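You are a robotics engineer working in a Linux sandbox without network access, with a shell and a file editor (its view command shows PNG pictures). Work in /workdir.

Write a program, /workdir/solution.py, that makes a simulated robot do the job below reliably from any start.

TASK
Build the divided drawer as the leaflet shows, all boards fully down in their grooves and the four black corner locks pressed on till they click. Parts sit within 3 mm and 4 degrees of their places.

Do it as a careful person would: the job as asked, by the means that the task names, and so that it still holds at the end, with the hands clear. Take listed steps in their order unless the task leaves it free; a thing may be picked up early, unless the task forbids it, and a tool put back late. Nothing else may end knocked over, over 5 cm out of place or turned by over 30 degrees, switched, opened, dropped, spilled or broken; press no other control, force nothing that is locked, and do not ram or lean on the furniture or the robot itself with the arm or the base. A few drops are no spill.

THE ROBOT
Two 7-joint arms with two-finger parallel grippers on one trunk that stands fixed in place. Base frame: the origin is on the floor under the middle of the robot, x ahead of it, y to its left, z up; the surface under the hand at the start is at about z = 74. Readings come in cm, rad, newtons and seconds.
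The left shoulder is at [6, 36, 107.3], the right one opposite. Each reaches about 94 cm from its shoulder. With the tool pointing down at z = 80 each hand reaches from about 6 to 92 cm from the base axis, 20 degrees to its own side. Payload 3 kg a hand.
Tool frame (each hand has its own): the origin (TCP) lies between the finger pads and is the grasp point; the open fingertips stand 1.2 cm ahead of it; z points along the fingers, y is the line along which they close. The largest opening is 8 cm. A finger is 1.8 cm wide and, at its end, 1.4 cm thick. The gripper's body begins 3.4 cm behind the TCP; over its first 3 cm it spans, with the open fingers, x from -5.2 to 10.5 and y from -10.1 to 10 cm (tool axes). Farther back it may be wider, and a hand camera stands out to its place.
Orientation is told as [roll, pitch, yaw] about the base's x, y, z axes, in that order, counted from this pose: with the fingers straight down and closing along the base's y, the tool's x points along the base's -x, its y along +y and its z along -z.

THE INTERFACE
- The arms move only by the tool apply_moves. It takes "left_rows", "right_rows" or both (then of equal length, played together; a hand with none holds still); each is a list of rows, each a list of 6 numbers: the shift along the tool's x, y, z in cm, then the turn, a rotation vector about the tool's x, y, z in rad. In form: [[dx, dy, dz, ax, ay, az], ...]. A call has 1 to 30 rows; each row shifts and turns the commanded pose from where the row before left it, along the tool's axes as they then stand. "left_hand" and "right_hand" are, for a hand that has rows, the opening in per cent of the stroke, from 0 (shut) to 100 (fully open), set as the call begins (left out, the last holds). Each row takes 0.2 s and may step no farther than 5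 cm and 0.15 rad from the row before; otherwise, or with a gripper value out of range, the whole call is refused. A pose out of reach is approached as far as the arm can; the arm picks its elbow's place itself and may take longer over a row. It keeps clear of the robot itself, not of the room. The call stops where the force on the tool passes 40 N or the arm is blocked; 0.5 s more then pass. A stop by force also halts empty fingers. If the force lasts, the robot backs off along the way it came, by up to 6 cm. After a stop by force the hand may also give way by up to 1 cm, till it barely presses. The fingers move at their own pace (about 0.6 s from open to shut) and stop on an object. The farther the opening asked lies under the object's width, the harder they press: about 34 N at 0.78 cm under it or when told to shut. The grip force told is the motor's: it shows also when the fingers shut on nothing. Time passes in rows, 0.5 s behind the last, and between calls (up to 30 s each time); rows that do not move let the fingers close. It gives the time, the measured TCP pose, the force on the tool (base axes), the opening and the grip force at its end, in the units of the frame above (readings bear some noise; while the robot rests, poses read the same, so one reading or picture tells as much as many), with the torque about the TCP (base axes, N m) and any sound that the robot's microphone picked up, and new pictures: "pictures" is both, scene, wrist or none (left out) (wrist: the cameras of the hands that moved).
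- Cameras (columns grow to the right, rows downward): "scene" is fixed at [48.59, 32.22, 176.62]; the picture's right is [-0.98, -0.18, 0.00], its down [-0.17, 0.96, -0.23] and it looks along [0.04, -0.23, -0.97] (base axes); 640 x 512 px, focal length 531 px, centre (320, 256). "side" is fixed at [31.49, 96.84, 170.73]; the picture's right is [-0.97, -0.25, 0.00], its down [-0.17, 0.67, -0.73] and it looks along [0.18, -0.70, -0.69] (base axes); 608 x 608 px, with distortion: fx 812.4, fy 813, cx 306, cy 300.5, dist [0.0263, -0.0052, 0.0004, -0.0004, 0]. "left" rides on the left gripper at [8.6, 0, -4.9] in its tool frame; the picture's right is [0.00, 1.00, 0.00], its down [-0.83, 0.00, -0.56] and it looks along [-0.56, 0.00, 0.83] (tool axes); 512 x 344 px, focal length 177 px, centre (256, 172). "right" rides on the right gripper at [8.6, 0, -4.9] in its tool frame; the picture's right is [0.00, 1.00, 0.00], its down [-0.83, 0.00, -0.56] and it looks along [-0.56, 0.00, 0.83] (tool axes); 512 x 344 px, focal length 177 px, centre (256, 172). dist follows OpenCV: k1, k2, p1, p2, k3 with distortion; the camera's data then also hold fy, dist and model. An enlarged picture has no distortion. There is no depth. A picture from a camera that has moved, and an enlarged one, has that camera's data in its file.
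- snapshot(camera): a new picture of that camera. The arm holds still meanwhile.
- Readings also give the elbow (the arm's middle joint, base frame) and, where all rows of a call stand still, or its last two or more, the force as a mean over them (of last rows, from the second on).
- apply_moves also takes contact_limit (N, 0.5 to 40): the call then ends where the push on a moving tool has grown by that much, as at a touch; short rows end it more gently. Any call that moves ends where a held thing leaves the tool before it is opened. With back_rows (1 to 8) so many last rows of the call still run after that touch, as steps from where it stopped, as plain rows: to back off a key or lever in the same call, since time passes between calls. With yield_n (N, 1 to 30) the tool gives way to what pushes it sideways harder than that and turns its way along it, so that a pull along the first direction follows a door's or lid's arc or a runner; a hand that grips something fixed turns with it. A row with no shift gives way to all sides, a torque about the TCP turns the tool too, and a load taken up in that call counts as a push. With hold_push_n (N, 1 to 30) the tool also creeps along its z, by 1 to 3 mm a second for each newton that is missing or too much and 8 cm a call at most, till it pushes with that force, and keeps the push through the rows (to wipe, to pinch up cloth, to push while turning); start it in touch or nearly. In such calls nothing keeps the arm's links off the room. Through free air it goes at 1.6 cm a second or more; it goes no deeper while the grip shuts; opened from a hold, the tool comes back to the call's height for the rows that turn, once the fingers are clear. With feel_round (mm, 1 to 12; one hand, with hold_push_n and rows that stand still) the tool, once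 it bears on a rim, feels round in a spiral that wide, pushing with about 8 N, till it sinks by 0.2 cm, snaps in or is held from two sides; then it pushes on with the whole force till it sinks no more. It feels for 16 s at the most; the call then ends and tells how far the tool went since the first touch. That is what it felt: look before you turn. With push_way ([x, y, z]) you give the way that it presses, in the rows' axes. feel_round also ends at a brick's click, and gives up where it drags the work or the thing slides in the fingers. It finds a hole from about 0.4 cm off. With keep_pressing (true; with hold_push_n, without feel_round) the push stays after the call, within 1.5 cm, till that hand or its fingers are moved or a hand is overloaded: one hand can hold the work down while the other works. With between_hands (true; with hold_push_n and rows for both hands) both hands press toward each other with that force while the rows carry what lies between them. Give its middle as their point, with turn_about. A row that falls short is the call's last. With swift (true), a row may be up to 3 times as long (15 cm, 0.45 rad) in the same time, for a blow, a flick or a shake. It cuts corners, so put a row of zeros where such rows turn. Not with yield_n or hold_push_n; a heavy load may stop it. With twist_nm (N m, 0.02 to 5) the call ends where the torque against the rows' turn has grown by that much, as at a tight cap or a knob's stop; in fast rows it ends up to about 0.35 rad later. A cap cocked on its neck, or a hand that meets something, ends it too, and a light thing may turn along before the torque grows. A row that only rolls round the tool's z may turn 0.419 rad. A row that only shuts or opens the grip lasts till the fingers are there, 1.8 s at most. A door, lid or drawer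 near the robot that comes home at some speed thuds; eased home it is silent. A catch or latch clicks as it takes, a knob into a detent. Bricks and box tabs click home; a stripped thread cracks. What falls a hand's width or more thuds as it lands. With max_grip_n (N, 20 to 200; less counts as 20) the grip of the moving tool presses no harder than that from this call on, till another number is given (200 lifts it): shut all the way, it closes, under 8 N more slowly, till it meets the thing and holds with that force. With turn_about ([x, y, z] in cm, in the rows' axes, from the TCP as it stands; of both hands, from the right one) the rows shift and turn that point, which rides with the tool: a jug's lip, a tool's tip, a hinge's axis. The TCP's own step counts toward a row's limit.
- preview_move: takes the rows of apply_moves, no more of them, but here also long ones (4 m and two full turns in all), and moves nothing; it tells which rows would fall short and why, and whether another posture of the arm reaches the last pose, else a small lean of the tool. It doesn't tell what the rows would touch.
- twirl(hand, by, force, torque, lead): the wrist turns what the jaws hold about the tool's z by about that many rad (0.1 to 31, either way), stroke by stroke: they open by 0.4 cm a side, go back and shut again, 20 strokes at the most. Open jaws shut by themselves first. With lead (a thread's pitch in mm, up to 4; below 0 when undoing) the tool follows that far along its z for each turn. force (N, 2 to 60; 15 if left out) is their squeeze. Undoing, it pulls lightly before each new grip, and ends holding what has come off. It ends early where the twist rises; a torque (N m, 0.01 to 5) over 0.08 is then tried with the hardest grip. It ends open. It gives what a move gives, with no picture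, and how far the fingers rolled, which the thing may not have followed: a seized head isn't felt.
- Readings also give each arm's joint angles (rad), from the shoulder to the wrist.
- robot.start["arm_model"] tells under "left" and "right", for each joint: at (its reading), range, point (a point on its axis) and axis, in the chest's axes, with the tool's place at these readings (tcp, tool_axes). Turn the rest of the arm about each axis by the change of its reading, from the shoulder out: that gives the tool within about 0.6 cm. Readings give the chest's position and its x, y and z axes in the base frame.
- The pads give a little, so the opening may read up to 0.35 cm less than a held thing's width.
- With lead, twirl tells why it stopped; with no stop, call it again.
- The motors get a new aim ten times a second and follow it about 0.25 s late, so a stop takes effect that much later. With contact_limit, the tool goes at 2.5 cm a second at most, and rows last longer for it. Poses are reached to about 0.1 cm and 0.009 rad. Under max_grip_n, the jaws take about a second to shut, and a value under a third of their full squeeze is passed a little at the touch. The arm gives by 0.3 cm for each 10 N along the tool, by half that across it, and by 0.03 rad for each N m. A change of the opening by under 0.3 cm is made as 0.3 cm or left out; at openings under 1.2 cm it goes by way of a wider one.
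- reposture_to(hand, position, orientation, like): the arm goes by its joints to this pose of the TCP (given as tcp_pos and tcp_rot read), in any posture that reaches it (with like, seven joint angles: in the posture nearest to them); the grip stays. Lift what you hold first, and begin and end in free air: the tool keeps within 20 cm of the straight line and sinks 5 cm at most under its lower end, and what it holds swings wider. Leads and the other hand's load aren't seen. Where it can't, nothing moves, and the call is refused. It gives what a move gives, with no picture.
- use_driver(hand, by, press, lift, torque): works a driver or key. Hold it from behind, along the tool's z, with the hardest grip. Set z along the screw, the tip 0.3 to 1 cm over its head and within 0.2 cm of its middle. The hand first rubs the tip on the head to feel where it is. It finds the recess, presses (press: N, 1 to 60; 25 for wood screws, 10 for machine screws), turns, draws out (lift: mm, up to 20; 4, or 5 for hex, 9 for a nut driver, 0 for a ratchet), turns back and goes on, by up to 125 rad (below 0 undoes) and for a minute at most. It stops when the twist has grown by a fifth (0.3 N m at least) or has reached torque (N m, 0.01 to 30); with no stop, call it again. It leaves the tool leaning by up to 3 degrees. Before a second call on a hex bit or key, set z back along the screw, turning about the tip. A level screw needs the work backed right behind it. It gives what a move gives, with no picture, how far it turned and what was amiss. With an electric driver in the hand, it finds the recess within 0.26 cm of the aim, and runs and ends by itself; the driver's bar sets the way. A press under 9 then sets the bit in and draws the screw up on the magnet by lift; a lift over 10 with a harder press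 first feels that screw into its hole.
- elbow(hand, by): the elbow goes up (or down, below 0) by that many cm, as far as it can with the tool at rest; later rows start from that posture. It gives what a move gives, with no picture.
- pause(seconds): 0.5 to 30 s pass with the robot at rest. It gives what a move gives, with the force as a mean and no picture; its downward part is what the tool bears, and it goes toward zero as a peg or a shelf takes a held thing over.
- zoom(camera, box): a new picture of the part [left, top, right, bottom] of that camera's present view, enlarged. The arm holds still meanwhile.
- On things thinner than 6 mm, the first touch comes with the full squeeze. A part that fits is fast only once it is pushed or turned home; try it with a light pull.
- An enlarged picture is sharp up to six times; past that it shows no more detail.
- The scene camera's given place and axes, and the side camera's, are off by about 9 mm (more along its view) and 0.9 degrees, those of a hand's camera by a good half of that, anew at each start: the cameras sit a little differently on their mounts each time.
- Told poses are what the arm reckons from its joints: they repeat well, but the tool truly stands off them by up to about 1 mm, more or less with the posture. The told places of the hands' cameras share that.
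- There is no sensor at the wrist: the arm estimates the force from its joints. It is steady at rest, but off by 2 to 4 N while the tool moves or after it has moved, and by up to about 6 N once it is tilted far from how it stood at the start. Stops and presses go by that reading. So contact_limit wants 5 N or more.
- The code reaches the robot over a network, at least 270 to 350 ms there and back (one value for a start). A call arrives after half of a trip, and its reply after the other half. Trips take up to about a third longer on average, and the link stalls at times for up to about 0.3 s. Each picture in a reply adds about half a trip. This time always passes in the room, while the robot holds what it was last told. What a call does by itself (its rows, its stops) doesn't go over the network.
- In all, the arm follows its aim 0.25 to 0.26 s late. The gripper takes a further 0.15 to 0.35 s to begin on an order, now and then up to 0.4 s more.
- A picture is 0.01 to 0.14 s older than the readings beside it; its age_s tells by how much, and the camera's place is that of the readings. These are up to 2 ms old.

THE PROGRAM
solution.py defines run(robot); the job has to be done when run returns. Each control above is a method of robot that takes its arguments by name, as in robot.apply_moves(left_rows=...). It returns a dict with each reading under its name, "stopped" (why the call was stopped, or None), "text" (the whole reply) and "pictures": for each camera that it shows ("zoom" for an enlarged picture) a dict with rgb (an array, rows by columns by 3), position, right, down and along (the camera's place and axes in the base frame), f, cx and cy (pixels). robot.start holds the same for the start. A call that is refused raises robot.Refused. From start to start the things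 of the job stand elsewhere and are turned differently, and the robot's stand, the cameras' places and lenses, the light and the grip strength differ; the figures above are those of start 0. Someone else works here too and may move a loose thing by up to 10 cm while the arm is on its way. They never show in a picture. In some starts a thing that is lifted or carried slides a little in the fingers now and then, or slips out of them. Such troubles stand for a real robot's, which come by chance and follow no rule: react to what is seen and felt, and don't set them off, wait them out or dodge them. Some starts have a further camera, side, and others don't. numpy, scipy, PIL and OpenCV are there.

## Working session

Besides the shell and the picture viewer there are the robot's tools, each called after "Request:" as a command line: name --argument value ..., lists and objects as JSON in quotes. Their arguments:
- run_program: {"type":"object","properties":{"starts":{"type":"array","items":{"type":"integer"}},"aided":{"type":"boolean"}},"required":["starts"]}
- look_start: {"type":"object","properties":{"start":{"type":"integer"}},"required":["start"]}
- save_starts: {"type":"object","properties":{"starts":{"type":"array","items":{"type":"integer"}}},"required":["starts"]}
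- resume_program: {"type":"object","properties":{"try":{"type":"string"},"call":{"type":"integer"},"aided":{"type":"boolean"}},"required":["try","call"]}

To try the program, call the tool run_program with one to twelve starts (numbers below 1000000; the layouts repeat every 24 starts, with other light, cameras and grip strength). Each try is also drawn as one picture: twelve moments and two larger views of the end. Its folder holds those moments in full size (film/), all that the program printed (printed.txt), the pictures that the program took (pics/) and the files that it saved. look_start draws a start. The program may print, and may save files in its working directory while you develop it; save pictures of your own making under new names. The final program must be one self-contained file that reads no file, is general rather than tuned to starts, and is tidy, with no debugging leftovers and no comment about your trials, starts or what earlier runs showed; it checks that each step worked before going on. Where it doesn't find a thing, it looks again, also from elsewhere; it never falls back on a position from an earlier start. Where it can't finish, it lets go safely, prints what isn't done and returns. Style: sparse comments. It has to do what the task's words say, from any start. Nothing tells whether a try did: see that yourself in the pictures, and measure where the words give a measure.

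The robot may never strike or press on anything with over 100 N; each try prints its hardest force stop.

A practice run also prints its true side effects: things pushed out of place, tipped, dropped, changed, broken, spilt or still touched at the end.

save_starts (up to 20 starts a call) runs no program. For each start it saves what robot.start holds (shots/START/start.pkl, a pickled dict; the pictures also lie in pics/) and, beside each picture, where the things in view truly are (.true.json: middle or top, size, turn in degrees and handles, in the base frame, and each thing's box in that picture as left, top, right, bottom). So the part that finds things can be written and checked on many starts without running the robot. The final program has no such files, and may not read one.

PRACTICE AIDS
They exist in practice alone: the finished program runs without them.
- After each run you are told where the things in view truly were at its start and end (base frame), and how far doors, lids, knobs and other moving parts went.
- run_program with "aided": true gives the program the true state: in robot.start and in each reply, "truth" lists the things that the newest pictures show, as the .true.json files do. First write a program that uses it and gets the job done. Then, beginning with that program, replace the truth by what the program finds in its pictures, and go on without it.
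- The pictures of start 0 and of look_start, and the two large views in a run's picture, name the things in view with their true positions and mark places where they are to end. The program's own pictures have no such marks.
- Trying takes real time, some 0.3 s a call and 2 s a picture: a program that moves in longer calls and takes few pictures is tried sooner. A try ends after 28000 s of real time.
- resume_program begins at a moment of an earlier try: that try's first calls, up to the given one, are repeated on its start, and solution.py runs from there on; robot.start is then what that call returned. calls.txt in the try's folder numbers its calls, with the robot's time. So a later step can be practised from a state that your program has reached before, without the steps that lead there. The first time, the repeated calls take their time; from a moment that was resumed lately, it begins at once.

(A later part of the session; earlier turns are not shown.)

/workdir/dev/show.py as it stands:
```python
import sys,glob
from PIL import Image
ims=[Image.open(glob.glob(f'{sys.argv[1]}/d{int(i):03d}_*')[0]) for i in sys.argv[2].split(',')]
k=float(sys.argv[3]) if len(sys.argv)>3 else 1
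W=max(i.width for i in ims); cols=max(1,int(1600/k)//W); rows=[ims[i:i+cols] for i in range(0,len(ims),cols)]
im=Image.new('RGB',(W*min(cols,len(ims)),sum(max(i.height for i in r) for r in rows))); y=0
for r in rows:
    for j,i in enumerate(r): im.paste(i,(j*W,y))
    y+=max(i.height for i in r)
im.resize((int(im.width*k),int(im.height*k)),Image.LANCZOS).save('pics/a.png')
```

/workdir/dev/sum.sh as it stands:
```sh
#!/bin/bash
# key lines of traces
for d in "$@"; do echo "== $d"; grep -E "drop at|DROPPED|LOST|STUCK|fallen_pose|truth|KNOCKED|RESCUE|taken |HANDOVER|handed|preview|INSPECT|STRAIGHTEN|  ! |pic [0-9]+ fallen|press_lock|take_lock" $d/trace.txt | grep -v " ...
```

```bash
cd /workdir; dev/sum.sh runs/023_start4; dev/sum.sh runs/023_start2 | head -70; cat runs/023_start4/printed.txt
```

```text
== runs/023_start4
26 DROPPED front (38.87,-28.93,82.54,-120.99) run build
35 fallen_pose 4 score 98.6 [ 40.7 -28.2 83.4] yaw -111 tilt 0 pitch 0 last [ 38.9 -28.9 82.5]
35 truth drawer front [40.7, -28.2, 83.3] yaw 69.0 tilt 0 ERR 0.07
35 pic 4 fallen
35 RESCUE right hold [-3.3 0. 4.7] z [ 0.32 -0. -0.95] tool z [-0.11 -0.31 -0.95] lean 0.0 open 3.6 cost 1.5
58 taken 1.79 [ 0.23 0.68 -2.59]
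79 INSPECT front down
89 DROPPED back (58.04,-36.82,82.58,76.30) run build
102 fallen_pose 4 score 47.2 [ 62.4 -39.3 75.3] yaw 66 tilt 94 pitch -2 last [ 58. -36.8 82.6]
102 truth drawer back [62.4, -39.2, 75.3] yaw -113.0 tilt 95 ERR 0.07
102 pic 9 fallen
102 RESCUE right hold [-6. 0.8 2.7] z [ 0. -1. 0.] tool z [-0.08 -0. -1. ] lean False open 7.2 cost 10.5
108 taken 5.38 [ 2.06 -0.43 -0.19]
109 HANDOVER left hold [ 6. -0. 3.9] z [ 0. 0. -1.] at (46.47,-43.05,87.11,150.00) z [ 0.35 0.61 -0.71] [-0.35 -0.61 -0.71] cost 9.0
120 handed True gaps 7.87 1.2 moved [-0.004 -0.126 -0.099 0.01 0.013 -0.001] 
120 HANDOVER right hold [-6. -0.2 2.7] z [ 0. 1. -0.] at (48.38,-43.05,87.11,30.00) z [ 0.35 -0.61 -0.71] [-0.35 0.61 -0.71] cost 14.0
125 STRAIGHTEN right [-2.859, 1.71, 2.323, 2.454, -1.031, 2.135, 0.897] [-0.524, -0.806, 0.19, 2.639, 0.14, 1.302, -0.028]
133 handed True gaps 3.7 5.38 moved [-0.107 -0.088 0.048 0.011 0.005 0.003] 
133 HANDOVER left hold [ 6. -0. 3.9] z [ 0. 0. -1.] at (48.38,-43.05,87.11,30.00) z [-0.35 0.61 -0.71] [ 0.35 -0.61 -0.71] cost 9.0
146 handed True gaps 7.87 1.2 moved [ 0.071 0.239 0.033 -0.01 -0. 0.003] 
146 HANDOVER right hold [-6. -0.2 2.7] z [ 0. 1. -0.] at (48.38,-43.05,87.11,30.00) z [ 0.35 -0.61 -0.71] [-0.35 0.61 -0.71] cost 14.0
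158 handed True gaps 3.7 5.38 moved [-0.139 -0.13 -0.088 0.006 -0.001 0.003] 
158 HANDOVER left hold [ 6. -0. 3.9] z [ 0. 0. -1.] at (48.38,-43.05,87.11,30.00) z [-0.35 0.61 -0.71] [ 0.35 -0.61 -0.71] cost 9.0
171 handed True gaps 7.87 1.2 moved [ 0.105 0.23 0.042 -0.015 -0.008 -0.002] 
171 HANDOVER right hold [-6. -0.2 2.7] z [ 0. 1. -0.] at (48.38,-43.05,87.11,30.00) z [ 0.35 -0.61 -0.71] [-0.35 0.61 -0.71] cost 14.0
183 handed True gaps 3.7 5.38 moved [ 0.035 -0.107 -0.021 0.008 -0. 0.006] 
== runs/023_start2
35 INSPECT front down
45 DROPPED back (53.64,24.97,82.49,13.46) run build
55 KNOCKED long divider [ 0.01 0.21 0.034 0.315 -0. -0.001]
55 fallen_pose 4 score 69.0 [52.3 29.1 76.5] yaw 4 tilt 90 pitch 0 last [53.6 25. 82.5]
55 truth drawer back [52.2, 29.1, 76.5] yaw -176.0 tilt 90 ERR 0.08
55 pic 6 fallen
55 RESCUE left hold [10.5 -1.3 2.7] z [-0.25 0.97 -0. ] tool z [-0.25 -0.01 -0.97] lean False open 6.2 cost 18.1
55 RESCUE drag left (52.27,29.13,78.33,-175.74) [-0.1 1.5 -0. ] 0.2
58 LOST back (52.47,26.44,76.51,4.26) build fetch_fallen
67 KNOCKED long divider [ 0.009 0.208 0.029 0.317 0. -0.001]
67 fallen_pose 4 score 55.7 [52.2 30.5 76.5] yaw 6 tilt 89 pitch 0 last [52.5 26.4 76.5]
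67 truth drawer back [52.2, 30.5, 76.5] yaw -174.0 tilt 90 ERR 0.06
67 pic 7 fallen
67 RESCUE left hold [ 6. -0.2 2.7] z [ 0. 1. -0.] tool z [ 0. 0.02 -1. ] lean False open 6.7 cost 9.0
88 taken 5.4 [ 1.07 0.53 -1.09]
89 HANDOVER right hold [-4.9 0. 3.9] z [-0.05 0. -1. ] at (53.38,5.16,87.06,150.00) z [-0.35 -0.61 -0.71] [ 0.4 0.59 -0.71] cost 2.5
100 handed True gaps 7.87 1.22 moved [-0.035 -0.044 0.03 -0.016 0.002 -0.007] 
120 INSPECT back down
120 RESCUE NONE
120 RESCUE drag right (48.61,24.39,80.21,-179.44) [-0. 1.4 0.1] 0.2
123 ! apply_moves stopped in row 7 (right hand): the force on the tool passed its limit at 46 N (the readings are from after the stop); the commanded pose is now the measured one [] {'right_
123 LOST long divider (52.59,25.56,74.53,0.56) build fetch_fallen
132 fallen_pose 4 score 71.1 [50.9 24.8 76.7] yaw 0 tilt 17 pitch 0 last [52.6 25.6 74.5]
132 truth long divider [51.0, 24.8, 76.7] yaw 0.0 tilt 18 ERR 0.11
132 pic 12 fallen
132 RESCUE right hold [-4.7 0. 3.1] z [-0.05 0. -1. ] tool z [-0.05 0. -1. ] lean 0.9 open 1.9 cost 6.3
142 ! apply_moves stopped in row 2 (right hand): the force on the tool passed its limit at 45 N (the readings are from after the stop); the commanded pose is now the measured one [] {'right_
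146 taken 0.61 [ 0.26 -1.26 -1.47]
182 INSPECT long divider down
187 LOST long divider (52.12,22.26,74.48,-0.43) run build
196 fallen_pose 4 score 66.2 [52.5 21.7 76.7] yaw 0 tilt 18 pitch 0 last [52.1 22.3 74.5]
196 truth long divider [52.6, 21.7, 76.7] yaw 0.0 tilt 18 ERR 0.11
196 pic 19 fallen
196 RESCUE right hold [-4.7 0. 4. ] z [-0.05 0. -1. ] tool z [-0.05 0.01 -1. ] lean 1.2 open 1.9 cost 6.6
204 taken 0.61 [-0.28 -0.59 -1.49]
225 INSPECT long divider down
245 INSPECT long divider down
255 DROPPED short divider (52.51,-3.09,81.41,-0.17) run build
264 fallen_pose 4 score 67.3 [52.5 -3.1 80.5] yaw 0 tilt 10 pitch 10 last [52.5 -3.1 81.4]
264 truth short divider [52.5, -3.1, 80.5] yaw 0.0 tilt 10 ERR 0.06
264 pic 25 fallen
264 RESCUE right hold [-3.3 0. 3.1] z [-0.2 0. -0.98] tool z [-0.03 -0.01 -1. ] lean 0.0 open 2.4 cost 0.4
272 taken 0.61 [ 0.83 -0.9 -2.24]
297 INSPECT short divider down
307 DROPPED short divider (52.60,3.44,81.20,-0.23) run build
316 fallen_pose 4 score 48.6 [52.4 3.4 77.1] yaw 0 tilt 0 pitch 0 last [52.6 3.4 81.2]
316 truth short divider [52.4, 3.4, 77.1] yaw 0.0 tilt 0 ERR 0.03
316 pic 29 fallen
327 DROPPED short divider (52.24,1.24,82.51,-0.63) run build
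336 fallen_pose 4 score 84.7 [52.1 -3.7 80.5] yaw -3 tilt 89 pitch 0 last [52.2 1.2 82.5]
336 truth short divider [52.2, -3.7, 80.5] yaw -3.0 tilt 90 ERR 0.1
336 pic 31 fallen
336 RESCUE right hold [-7.5 0.1 2.3] z [ 0. 1. -0.] tool z [ 0. 0.02 -1. ] lean False open 6.4 cost 9.7
343 taken 4.6 [ 0.35 -1.27 -0.09]
344 HANDOVER left hold [ 3.3 -0. 3.1] z [ 0.05 -0. -1. ] at (53.24,2.03,87.33,30.00) z [-0.35 0.61 -0.71] [ 0.4 -0.59 -0.71] cost 2.8
355 handed True gaps 7.11 0.61 moved [-0.039 -0.018 0.007 -0.006 -0.007 0.002] 
361 ! REFUSED reposture_to it found no way there; nothing moved [[1.95, 1.052, -2.475, 2.601, 0.571, 1.497, -0.468], [-2.857, 1.7, 2.323, 2.449, -1.026, 2.136, 0.899]]
363 ! REFUSED reposture_to it found no way there; nothing moved [[1.614, 0.656, -1.937, 2.098, 0.614, 1.36, -0.148], [-2.857, 1.7, 2.323, 2.449, -1.026, 2.136, 0.899]]
365 ! REFUSED reposture_to it found no way there; nothing moved [[1.833, 0.787, -2.386, 1.997, 0.515, 1.749, -0.225], [-2.857, 1.7, 2.323, 2.449, -1.026, 2.136, 0.899]]
365 STRAIGHTEN left [1.951, 1.056, -2.477, 2.599, 0.571, 1.503, -0.466] [1.833, 0.787, -2.386, 1.997, 0.515, 1.749, -0.225]
391 INSPECT short divider down
Not done: the fallen back can't be turned upright. Parts not fitted: {'back': 1, 'long divider': 3, 'short divider': 3, 'corner lock': 4}
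```

View /workdir/runs/023_start4/film.png

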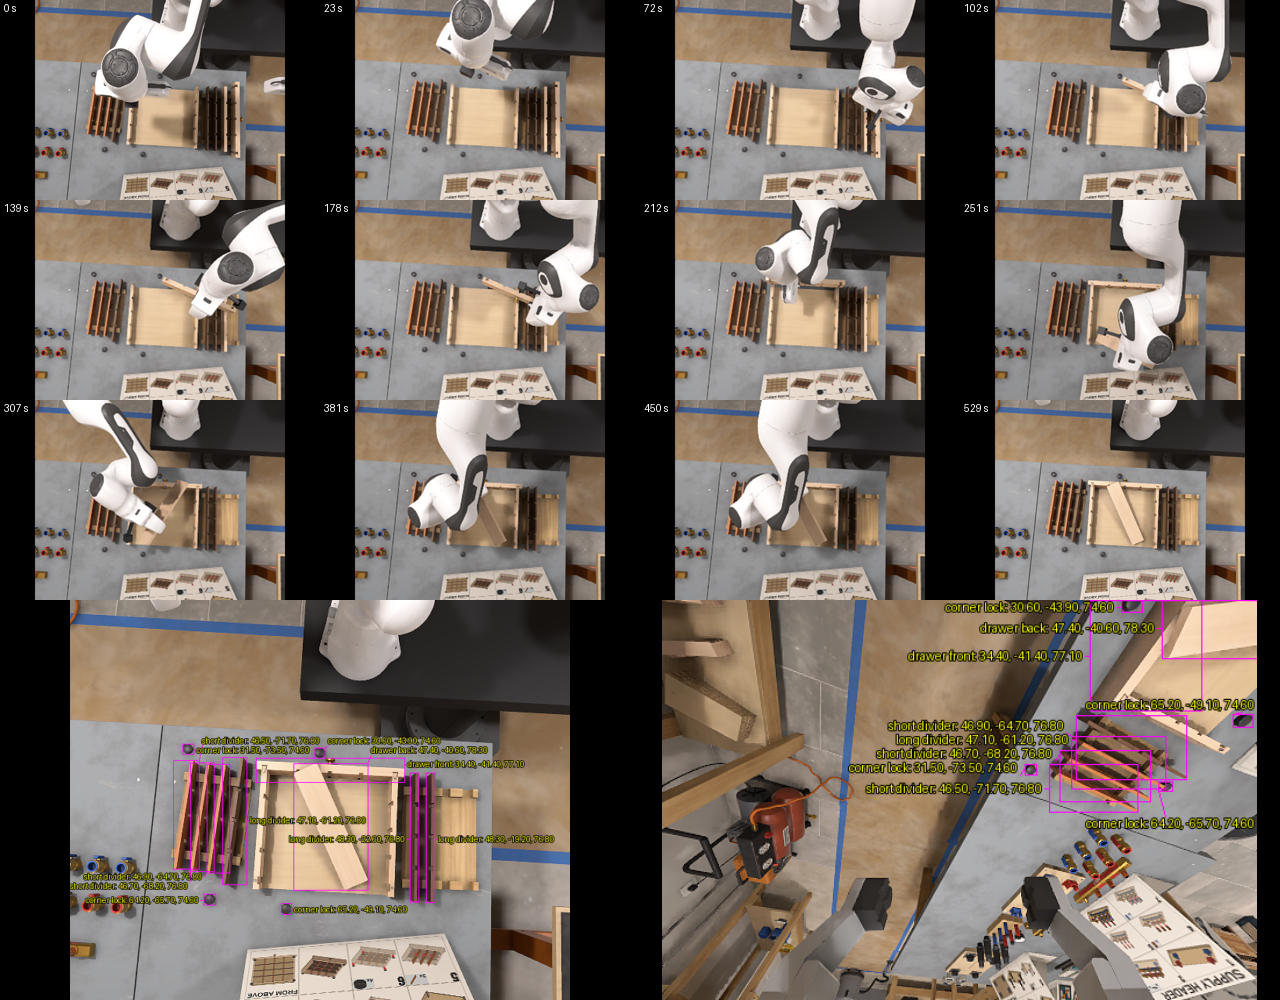

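```bash
cd /workdir; grep -E "^\[(1[2-4][0-9]) " runs/023_start2/trace.txt | cut -c1-330; sed -n '120,147p' runs/023_start2/calls.txt | cut -c1-200; cat dev/f2.py dev/f3.py
```

```text
[120 57] INSPECT back down
[120 69] RESCUE NONE
[120 91] RESCUE drag right (48.61,24.39,80.21,-179.44) [-0.   1.4  0.1] 0.2
[121 92] align 0.34 4/-2,-2 slack 6.7
[122 92] guarded -3.5 went [ 0.18  0.13 -3.09] z 80.2 F [ 0.97 -1.55  5.98] gap 0.0 STOP
[123 92]   ! apply_moves stopped in row 7 (right hand): the force on the tool passed its limit at 46 N (the readings are from after the stop); the commanded pose is now the measured one [] {'right_wrist_force': [0.5, -1.0, 1.7]}
[123 92] guarded 0.13 went [ 0.02  1.63 -0.3 ] z 79.9 F [ 0.87 -2.17  9.59] gap 0.0 STOP
[123 92] LOST long divider (52.59,25.56,74.53,0.56) build fetch_fallen
[129 92] joints right [0.464, 0.86, 0.74, 1.283, -0.63, 1.127, -2.594] [49.95 25.75 96.42]
[131 92] joints right [0.674, 0.956, 0.702, 1.225, -0.681, 1.093, -2.416] [39.8  33.09 91.5 ]
[132 99] fallen_pose 4 score 71.1 [50.9 24.8 76.7] yaw 0 tilt 17 pitch 0 last [52.6 25.6 74.5]
[132 99]    truth long divider [51.0, 24.8, 76.7] yaw 0.0 tilt 18 ERR 0.11
[132 99] pic 12 fallen
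[132 102] RESCUE right hold [-4.7  0.   3.1] z [-0.05  0.   -1.  ] tool z [-0.05  0.   -1.  ] lean 0.9 open 1.9 cost 6.3
[142 102]   ! apply_moves stopped in row 2 (right hand): the force on the tool passed its limit at 45 N (the readings are from after the stop); the commanded pose is now the measured one [] {'right_wrist_force': [-0.6, -0.5, -1.0]}
[142 102] align 0.69 2/14,11 3/17,20 0/15,12 -1/15,14 -2/1,1 -6/16,16 -10/10,8 slack 6.9
[143 102] guarded -2.85 went [-0.19  0.06 -2.68] z 77.42 F [-0.23 -0.81 -0.47] gap 1.9 
[144 102] guarded 0.15 went [0.01 0.9  0.15] z 77.57 F [ 0.16 -1.26 -0.49] gap 1.9 
[146 102] guarded 3.0 went [-0.02  0.    3.06] z 80.62 F [ 0.26 -1.26 -1.47] gap 0.61 
[146 102] taken 0.61 [ 0.26 -1.26 -1.47]
[147 102] pic 13 taken
120 328.2 s snapshot
121 362.9 s apply_moves
122 365.9 s apply_moves
123 368.2 s apply_moves
124 370.0 s apply_moves
125 373.9 s apply_moves
126 374.2 s snapshot
127 377.2 s apply_moves
128 377.6 s snapshot
129 382.2 s apply_moves
130 382.5 s snapshot
131 385.1 s apply_moves
132 385.5 s snapshot
133 403.4 s apply_moves
134 405.0 s apply_moves
135 405.3 s snapshot
136 407.3 s apply_moves
137 408.7 s apply_moves
138 410.1 s apply_moves
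139 411.6 s apply_moves
140 413.1 s apply_moves
141 414.5 s apply_moves
142 415.6 s apply_moves
143 418.4 s apply_moves
144 420.0 s apply_moves
145 421.5 s apply_moves
146 423.9 s apply_moves
147 424.2 s snapshot
import sys; sys.argv=['x']
exec(open('/workdir/dev/plan.py').read())
def hd(H): return 'hold %s z %s' % (H[:3, 3].round(1), H[:3, 2].round(2))
def chain(b,kind,seats):
    t=time.time(); r=easiest_rescue(b,kind,seats)
    if r is None: print('   NO RESCUE',round(time.time()-t,1)); return
    print('   rescue',r.arm.side,hd(r.hold),'toolz',(r.board.T@r.enter)[:3,2].round(2),'open',r.opening,'cost',round(r.cost+39,1),round(time.time()-t,1),'s')
    r.arm.load=Load(kind,inv(r.hold),None); r.arm.gap=r.width; b.fallen.remove(r.board)
    for _ in range(4):
        giver,taker=sorted(b.arms,key=lambda a:a.load is None); hold=inv(giver.load.T)
        if any(apart(hold,u,np.eye(3)*3)<.75 for _,u in board_holds(kind)) and any(np.isfinite(seating(b,giver,kind,b.drawer.T@s@hold)) for s in seats): print('   seat by',giver.side); break
        t=time.time(); h=easiest_handover(b,giver,taker,seats)
        if h is None: print('   NO HANDOVER'); break
        print('   hand',taker.side,hd(h.hold),'at',h.T[:3,3].round(),round(np.degrees(heading(h.T))),h.give[:3,2].round(2),h.take[:3,2].round(2),'cost',round(h.cost,1),round(time.time()-t,1),'s')
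        taker.load=Load(kind,inv(h.hold),None); taker.gap=h.width; giver.load=None
    for a in b.arms: a.load=None
if __name__=='__main__':
  for s in (1,4,12,22):
    b=world(s); print(s,b.drawer.T[:2,3].round(),round(np.degrees(heading(b.drawer.T))))
    for k,seat in SEATS[:2]: b.drawer.add(k,seat); b.holders[0].remove([p for p in b.holders[0].parts if p[0] is k][0])
    seat=SEATS[2][1]; seats=[seat,seat@planar(0,0,0,np.pi)]
    b.fallen=[Fallen(LONG,b.drawer.T@planar(0,4,4.4,1.2)@twist([0,0,0,0,-.25,0])@planar(0,0,-2.3)@rolled(np.pi/2,2.3))]
    chain(b,LONG,seats)
# replan from a saved state: f3.py RUNDIR CALL
import sys; ARGS=sys.argv[1:]; sys.argv=['x']
exec(open('/workdir/dev/plan.py').read())
KINDS={k.name:k for k in (FRONT,BACK,LONG,SHORT,LOCK)}
def hd(H): return 'hold %s z %s' % (H[:3, 3].round(1), H[:3, 2].round(2))
def load_state(run,call):
    st=pickle.load(open(f'runs/{run}/state{call}.pkl','rb')); b=world(int(run.split('start')[1])%24)
    for s,(T,parts) in zip([b.drawer,*b.holders],st['stands']): s.T=T; s.parts=[(KINDS[n],P) for n,P in parts]; s.shape=s.without(None)
    b.fallen=[Fallen(KINDS[f[0]],f[1]) for f in st['fallen']]; b.leaflets=[Body(LEAFLET,T) for T in st['leaflets']]
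    kind,seat=SEATS[len(b.drawer.parts)]; return b,st,kind,[seat,seat@planar(0,0,0,np.pi)][:1+kind.reversible]
if __name__=='__main__':
  for a in ARGS:
    run,call=a.split(':'); b,st,kind,seats=load_state(run,call); t=time.time()
    boards=[x for x in b.fallen if x.kind is kind]; holds={arm:onward_holds(b,arm,kind,seats) for arm in b.arms}
    r=easiest_rescue(b,boards,holds); print(a,'rescue',r and (r.arm.side,hd(r.hold),round(r.cost,1)),round(time.time()-t,1)); t=time.time()
    d=easiest_drag(b,boards,holds,28); print('  drag',d and (d.arm.side,d.start[:3,3],(d.end-d.start)[:3,3],round(d.cost,1)),round(time.time()-t,1))
    if d:
        d.board.T=shifted(d.board.T,(d.end-d.start)[:3,3]); r=easiest_rescue(b,boards,holds); print('  then',r and (r.arm.side,hd(r.hold),round(r.cost,1)))
```

```bash
cd /workdir; dev/sum.sh runs/023_start0 runs/023_start5 | grep -v -E "truth|pic |INSPECT" | cut -c1-150
```

```text
== runs/023_start0
73 DROPPED long divider (48.31,12.46,82.56,45.16) run build
82 fallen_pose 4 score 66.0 [50.1 11.6 80.6] yaw 36 tilt 90 pitch 0 last [48.3 12.5 82.6]
82 RESCUE left hold [-6. -0.1 2.3] z [ 0. -1. 0.] tool z [-0. -0. -1.] lean False open 6.4 cost 9.0
102 taken 4.51 [-0.83 1.84 -0.92]
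103 HANDOVER right hold [ 4.7 -0. 3.1] z [ 0.05 -0. -1. ] at (53.32,4.85,87.44,-30.00) z [-0.35 -0.61 -0.71] [ 0.4 0.59 -0.71] cost 2.9
114 handed True gaps 7.0 0.59 moved [ 0.056 -0.041 0.14 0.005 -0.001 0.003] 
144 DROPPED long divider (51.30,-15.55,82.48,6.00) run build
153 fallen_pose 4 score 54.5 [ 51.3 -15.6 76.8] yaw 6 tilt 0 pitch 0 last [ 51.3 -15.5 82.5]
153 RESCUE right hold [ 4.7 -0. 3.6] z [ 0.2 -0. -0.98] tool z [ 0.2 0.02 -0.98] lean 0.0 open 1.4 cost 0.9
161 taken 0.59 [-0.05 3.54 -1.36]
184 STRAIGHTEN left [-2.857, 1.71, 2.325, 2.452, -1.028, 2.142, 0.902] [-0.267, -0.791, -0.021, 2.641, -0.014, 1.293, 0.122]
195 DROPPED long divider (55.62,9.36,82.43,64.67) run build
204 fallen_pose 4 score 62.4 [55.2 10.3 80.5] yaw 49 tilt 83 pitch 3 last [55.6 9.4 82.4]
204 RESCUE left hold [-4.5 -0.1 2.3] z [ 0. -1. 0.] tool z [ 0.12 -0.05 -0.99] lean False open 6.4 cost 9.4
210 taken 4.54 [ 0.25 0.02 -1.04]
211 HANDOVER right hold [ 4.7 -0. 3.1] z [ 0.05 -0. -1. ] at (53.35,4.99,87.43,-30.00) z [-0.35 -0.61 -0.71] [ 0.4 0.59 -0.71] cost 5.3
222 handed True gaps 7.03 0.59 moved [ 0.108 -0.091 0.07 0.003 -0.004 0.006] 
255 DROPPED short divider (52.58,-3.10,81.40,0.23) run build
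264 fallen_pose 4 score 40.8 [52.6 -3.1 77.2] yaw 0 tilt 0 pitch 0 last [52.6 -3.1 81.4]
== runs/023_start5
26 DROPPED front (41.56,-3.84,82.55,83.42) run build
35 fallen_pose 4 score 98.8 [41.8 -1.6 81.2] yaw 74 tilt 15 pitch 15 last [41.6 -3.8 82.5]
35 RESCUE right hold [-4.9 0. 4.7] z [-0.32 0. -0.95] tool z [-0.09 -0.05 -0.99] lean 0.0 open 3.6 cost 0.0
56 taken 1.79 [-0.82 1.46 -3.07]
157 DROPPED long divider (54.88,6.90,82.55,32.43) run build
166 fallen_pose 4 score 46.2 [57. 12.1 77.4] yaw 3 tilt 15 pitch -4 last [54.9 6.9 82.6]
166 RESCUE right hold [ 4.7 -0. 4. ] z [ 0.32 -0. -0.95] tool z [ 0.26 -0.03 -0.97] lean 1.2 open 2.4 cost 2.1
174 taken 0.6 [-1.32 -0.2 -0.69]
207 DROPPED long divider (55.99,2.76,82.52,-57.78) run build
216 fallen_pose 4 score 59.8 [53.4 -0. 79.4] yaw -58 tilt 67 pitch -15 last [56. 2.8 82.5]
216 RESCUE right hold [-9. -0.1 2.3] z [ 0. -1. 0.] tool z [-0.48 -0.01 -0.88] lean False open 6.4 cost 11.1
223 taken 4.62 [-1.19 0.24 -2.41]
224 HANDOVER left hold [ 4.7 -0. 3.1] z [ 0.2 -0. -0.98] at (51.68,-7.72,87.41,150.00) z [ 0.35 0.61 -0.71] [-0.52 -0.5 -0.69] cost 0.4
236 handed True gaps 7.1 0.6 moved [ 0.073 -0.071 -0.011 0.013 -0.002 -0.012] 
260 STRAIGHTEN right [-1.112, -0.305, 1.206, 2.215, -2.859, -0.571, 1.681] [-0.267, -0.792, -0.019, 2.642, -0.017, 1.29, 0.122]
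288 DROPPED short divider (51.86,-12.17,82.45,-0.25) run build
297 fallen_pose 4 score 76.0 [ 52.2 -11.9 80.1] yaw -1 tilt 89 pitch -2 last [ 51.9 -12.2 82.5]
297 RESCUE right hold [-7.5 0.1 2.3] z [ 0. 1. -0.] tool z [-0.04 0.01 -1. ] lean False open 6.4 cost 9.7
303 taken 4.5 [-0.98 1.27 -1.44]
304 HANDOVER left hold [ 3.3 -0. 3.1] z [ 0.05 -0. -1. ] at (53.29,-7.81,87.44,30.00) z [-0.35 0.61 -0.71] [ 0.4 -0.59 -0.71] cost 2.9
315 handed True gaps 6.99 0.6 moved [ 0.098 0.007 0.012 -0.026 0.002 0.005] 
```

```bash
cd /workdir; ls runs/023_start2/film | head -20; python3 dev/show.py runs/023_start2 12,13 1 2>&1 | tail -2
```

```text
00_0s.png
01_21s.png
02_73s.png
03_110s.png
04_141s.png
05_202s.png
06_266s.png
07_363s.png
08_452s.png
09_627s.png
10_782s.png
11_968s.png
```

View /workdir/pics/a.png

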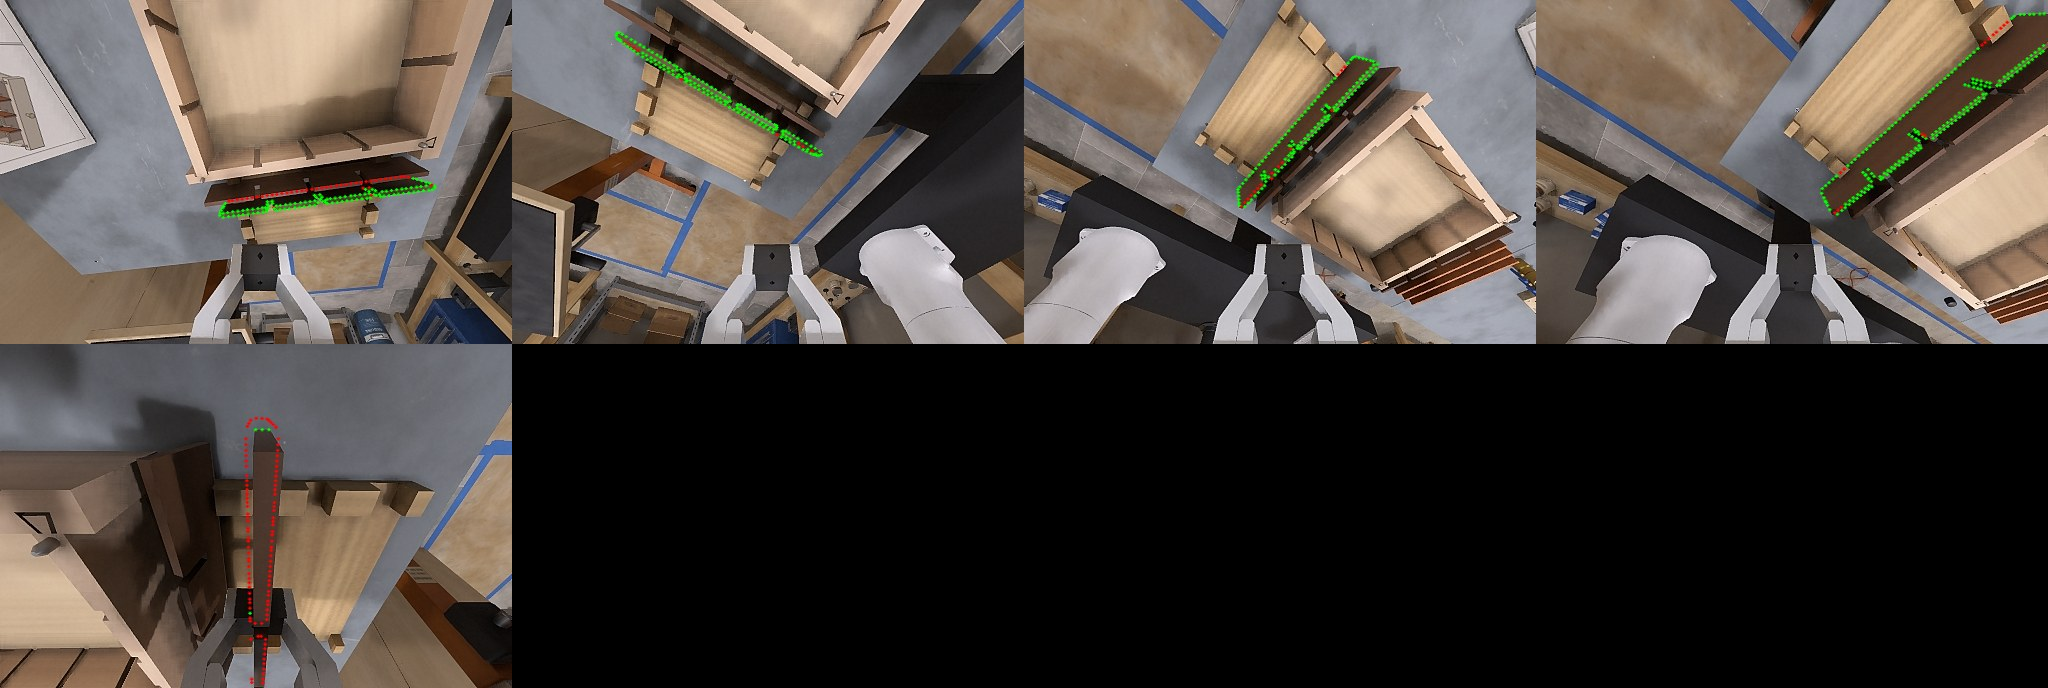

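```bash
cd /workdir; cat dev/ed.py; cat dev/plan.py | head -60; ls runs/023_start4/*.pkl
```

```text
def sub(p,a,b,n=1):
    p='/workdir/'+p; s=open(p).read(); assert s.count(a)>=1,(p,a); open(p,'w').write(s.replace(a,b) if n==0 else s.replace(a,b,n))
def cut(p,a,z,b):
    p='/workdir/'+p; s=open(p).read(); i=s.index(a); j=s.index(z,i) if z else len(s); open(p,'w').write(s[:i]+b+s[j:])
MAIN=False; exec(open("/workdir/dev/t11.py").read())
MAIN="plan.py" in sys.argv[0]
LF=pickle.load(open('dev/lf.pkl','rb'))
def world(s):
    r=O(); r.start=pickle.load(open(f'shots/{s}/start.pkl','rb')); b=Bench(r); b.drawer.T=true_world(s)[0]; holders(b,s); D=b.drawer.T; b.drawer.home=D.copy()
    for h,y in zip(b.holders,(25,-25)):
        if h.T is None: h.T=D@planar(0,y)
    b.leaflets=[Body(LEAFLET,levelled(LF[s][1][0],74) if LF[s][1] else D@planar(32,0))]
    T=layout(s)[2]
    b.true_locks=[Body(LOCK.shape,planar(*t['centre'][:2],74)) for t in T if t['name']=='corner lock']
    b.valves=np.array([apply(D,(x+dx,y+dy,z)) for x in (10.5,18) for y in (-42,-48) for dx in (-1.3,0,1.3) for dy in (-1.7,0,1.7) for z in (1,3,5)])
    for a in b.arms: a.lens.quality=.7; a.parked=True
    return b
def clutter(bench,pictures,centre): return bench.valves
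def free_spots(bench, pictures):
    spots=[]
    for x, y in itertools.product(span(20, 2), span(22, 2)):
        patch = apply(bench.drawer.T, [(x + dx, y + dy, 0.05) for dx in span(2.5, 1.25) for dy in span(2.5, 1.25)])
        if clearance(patch + UP * 0.3, bench.things()) > 0.3: spots.append(np.r_[patch[:, :2].mean(0), TABLE])
    return spots
def use(b,arm):
    for a in b.arms: a.parked=a is not arm
out=[]
def slide_drawer(b,pull):
    out.append(f'SLIDE{pull}'); b.drawer.T=b.drawer.home@planar(-pull,0)
if MAIN:
  for s in eval(sys.argv[1]):
    b=world(s); out=[]; t0=time.time()
    for kind,seat in SEATS:
        sources = [(holder, board) for holder in b.holders for board in holder.parts if board[0] is kind]
        seats = [seat, seat @ planar(0, 0, 0, np.pi)][:1 + kind.reversible]
        c = with_room(b, lambda: easiest_carry(b, sources, [b.drawer.T @ T for T in seats]), 6)
        if c:
            use(b,c.arm); hold=c.hold; holder,board=c.stand,c.board
            off=-hold[0,3]*np.sign(-hold[0,0]); 
            out.append(f"{c.arm.side[0]}{off:.1f}/{np.arcsin(abs(hold[2,0]))*np.sign(hold[2,0]):.2f}({min(c.arm.slack(c.pick),c.arm.slack(c.put)):.0f})")
        else:
            out.append('FAIL-'+kind.name); holder,board=sources[0]
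        holder.remove(board); b.drawer.add(kind,seat)
    print(s,' '.join(out)); b.drawer.T=b.drawer.home.copy()
    b.locks=list(b.true_locks); studs=list(STUDS); out=[]
    for _ in range(8):
        if not studs: break
        f=with_room(b,lambda: easiest_fetch(b,[],studs),EASY_FETCH)
        if f is None: out.append('FAIL %s %s'%([apply(inv(b.drawer.T),l.T[:3,3])[:2].round().tolist() for l in b.locks],studs)); break
        arm,lock,grasp,stud,put=f.arm,f.lock,f.grasp,f.stud,f.put
        use(b,arm); b.locks.remove(lock)
        out.append(f"{arm.side[0]}{apply(inv(b.drawer.T),lock.T[:3,3])[:2].round().astype(int).tolist()}>{'relay' if stud is None else STUDS.index(stud)} t{np.arcsin(grasp[2,0]):.2f}({arm.slack(grasp):.1f},{arm.slack(put):.1f}) c{f.cost:.0f}")
        if stud is None: b.locks.append(Body(LOCK.shape,levelled(put@inv(grasp)@lock.T,74)))
        else: studs.remove(stud); b.drawer.add(LOCK,planar(*stud,RIM))
    print('   ',' '.join(out),round(time.time()-t0),flush=True)
runs/023_start4/fallen.pkl
runs/023_start4/log.pkl
runs/023_start4/state102.pkl
runs/023_start4/state109.pkl
runs/023_start4/state120.pkl
runs/023_start4/state133.pkl
runs/023_start4/state146.pkl
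runs/023_start4/state158.pkl
runs/023_start4/state171.pkl
runs/023_start4/state35.pkl
```

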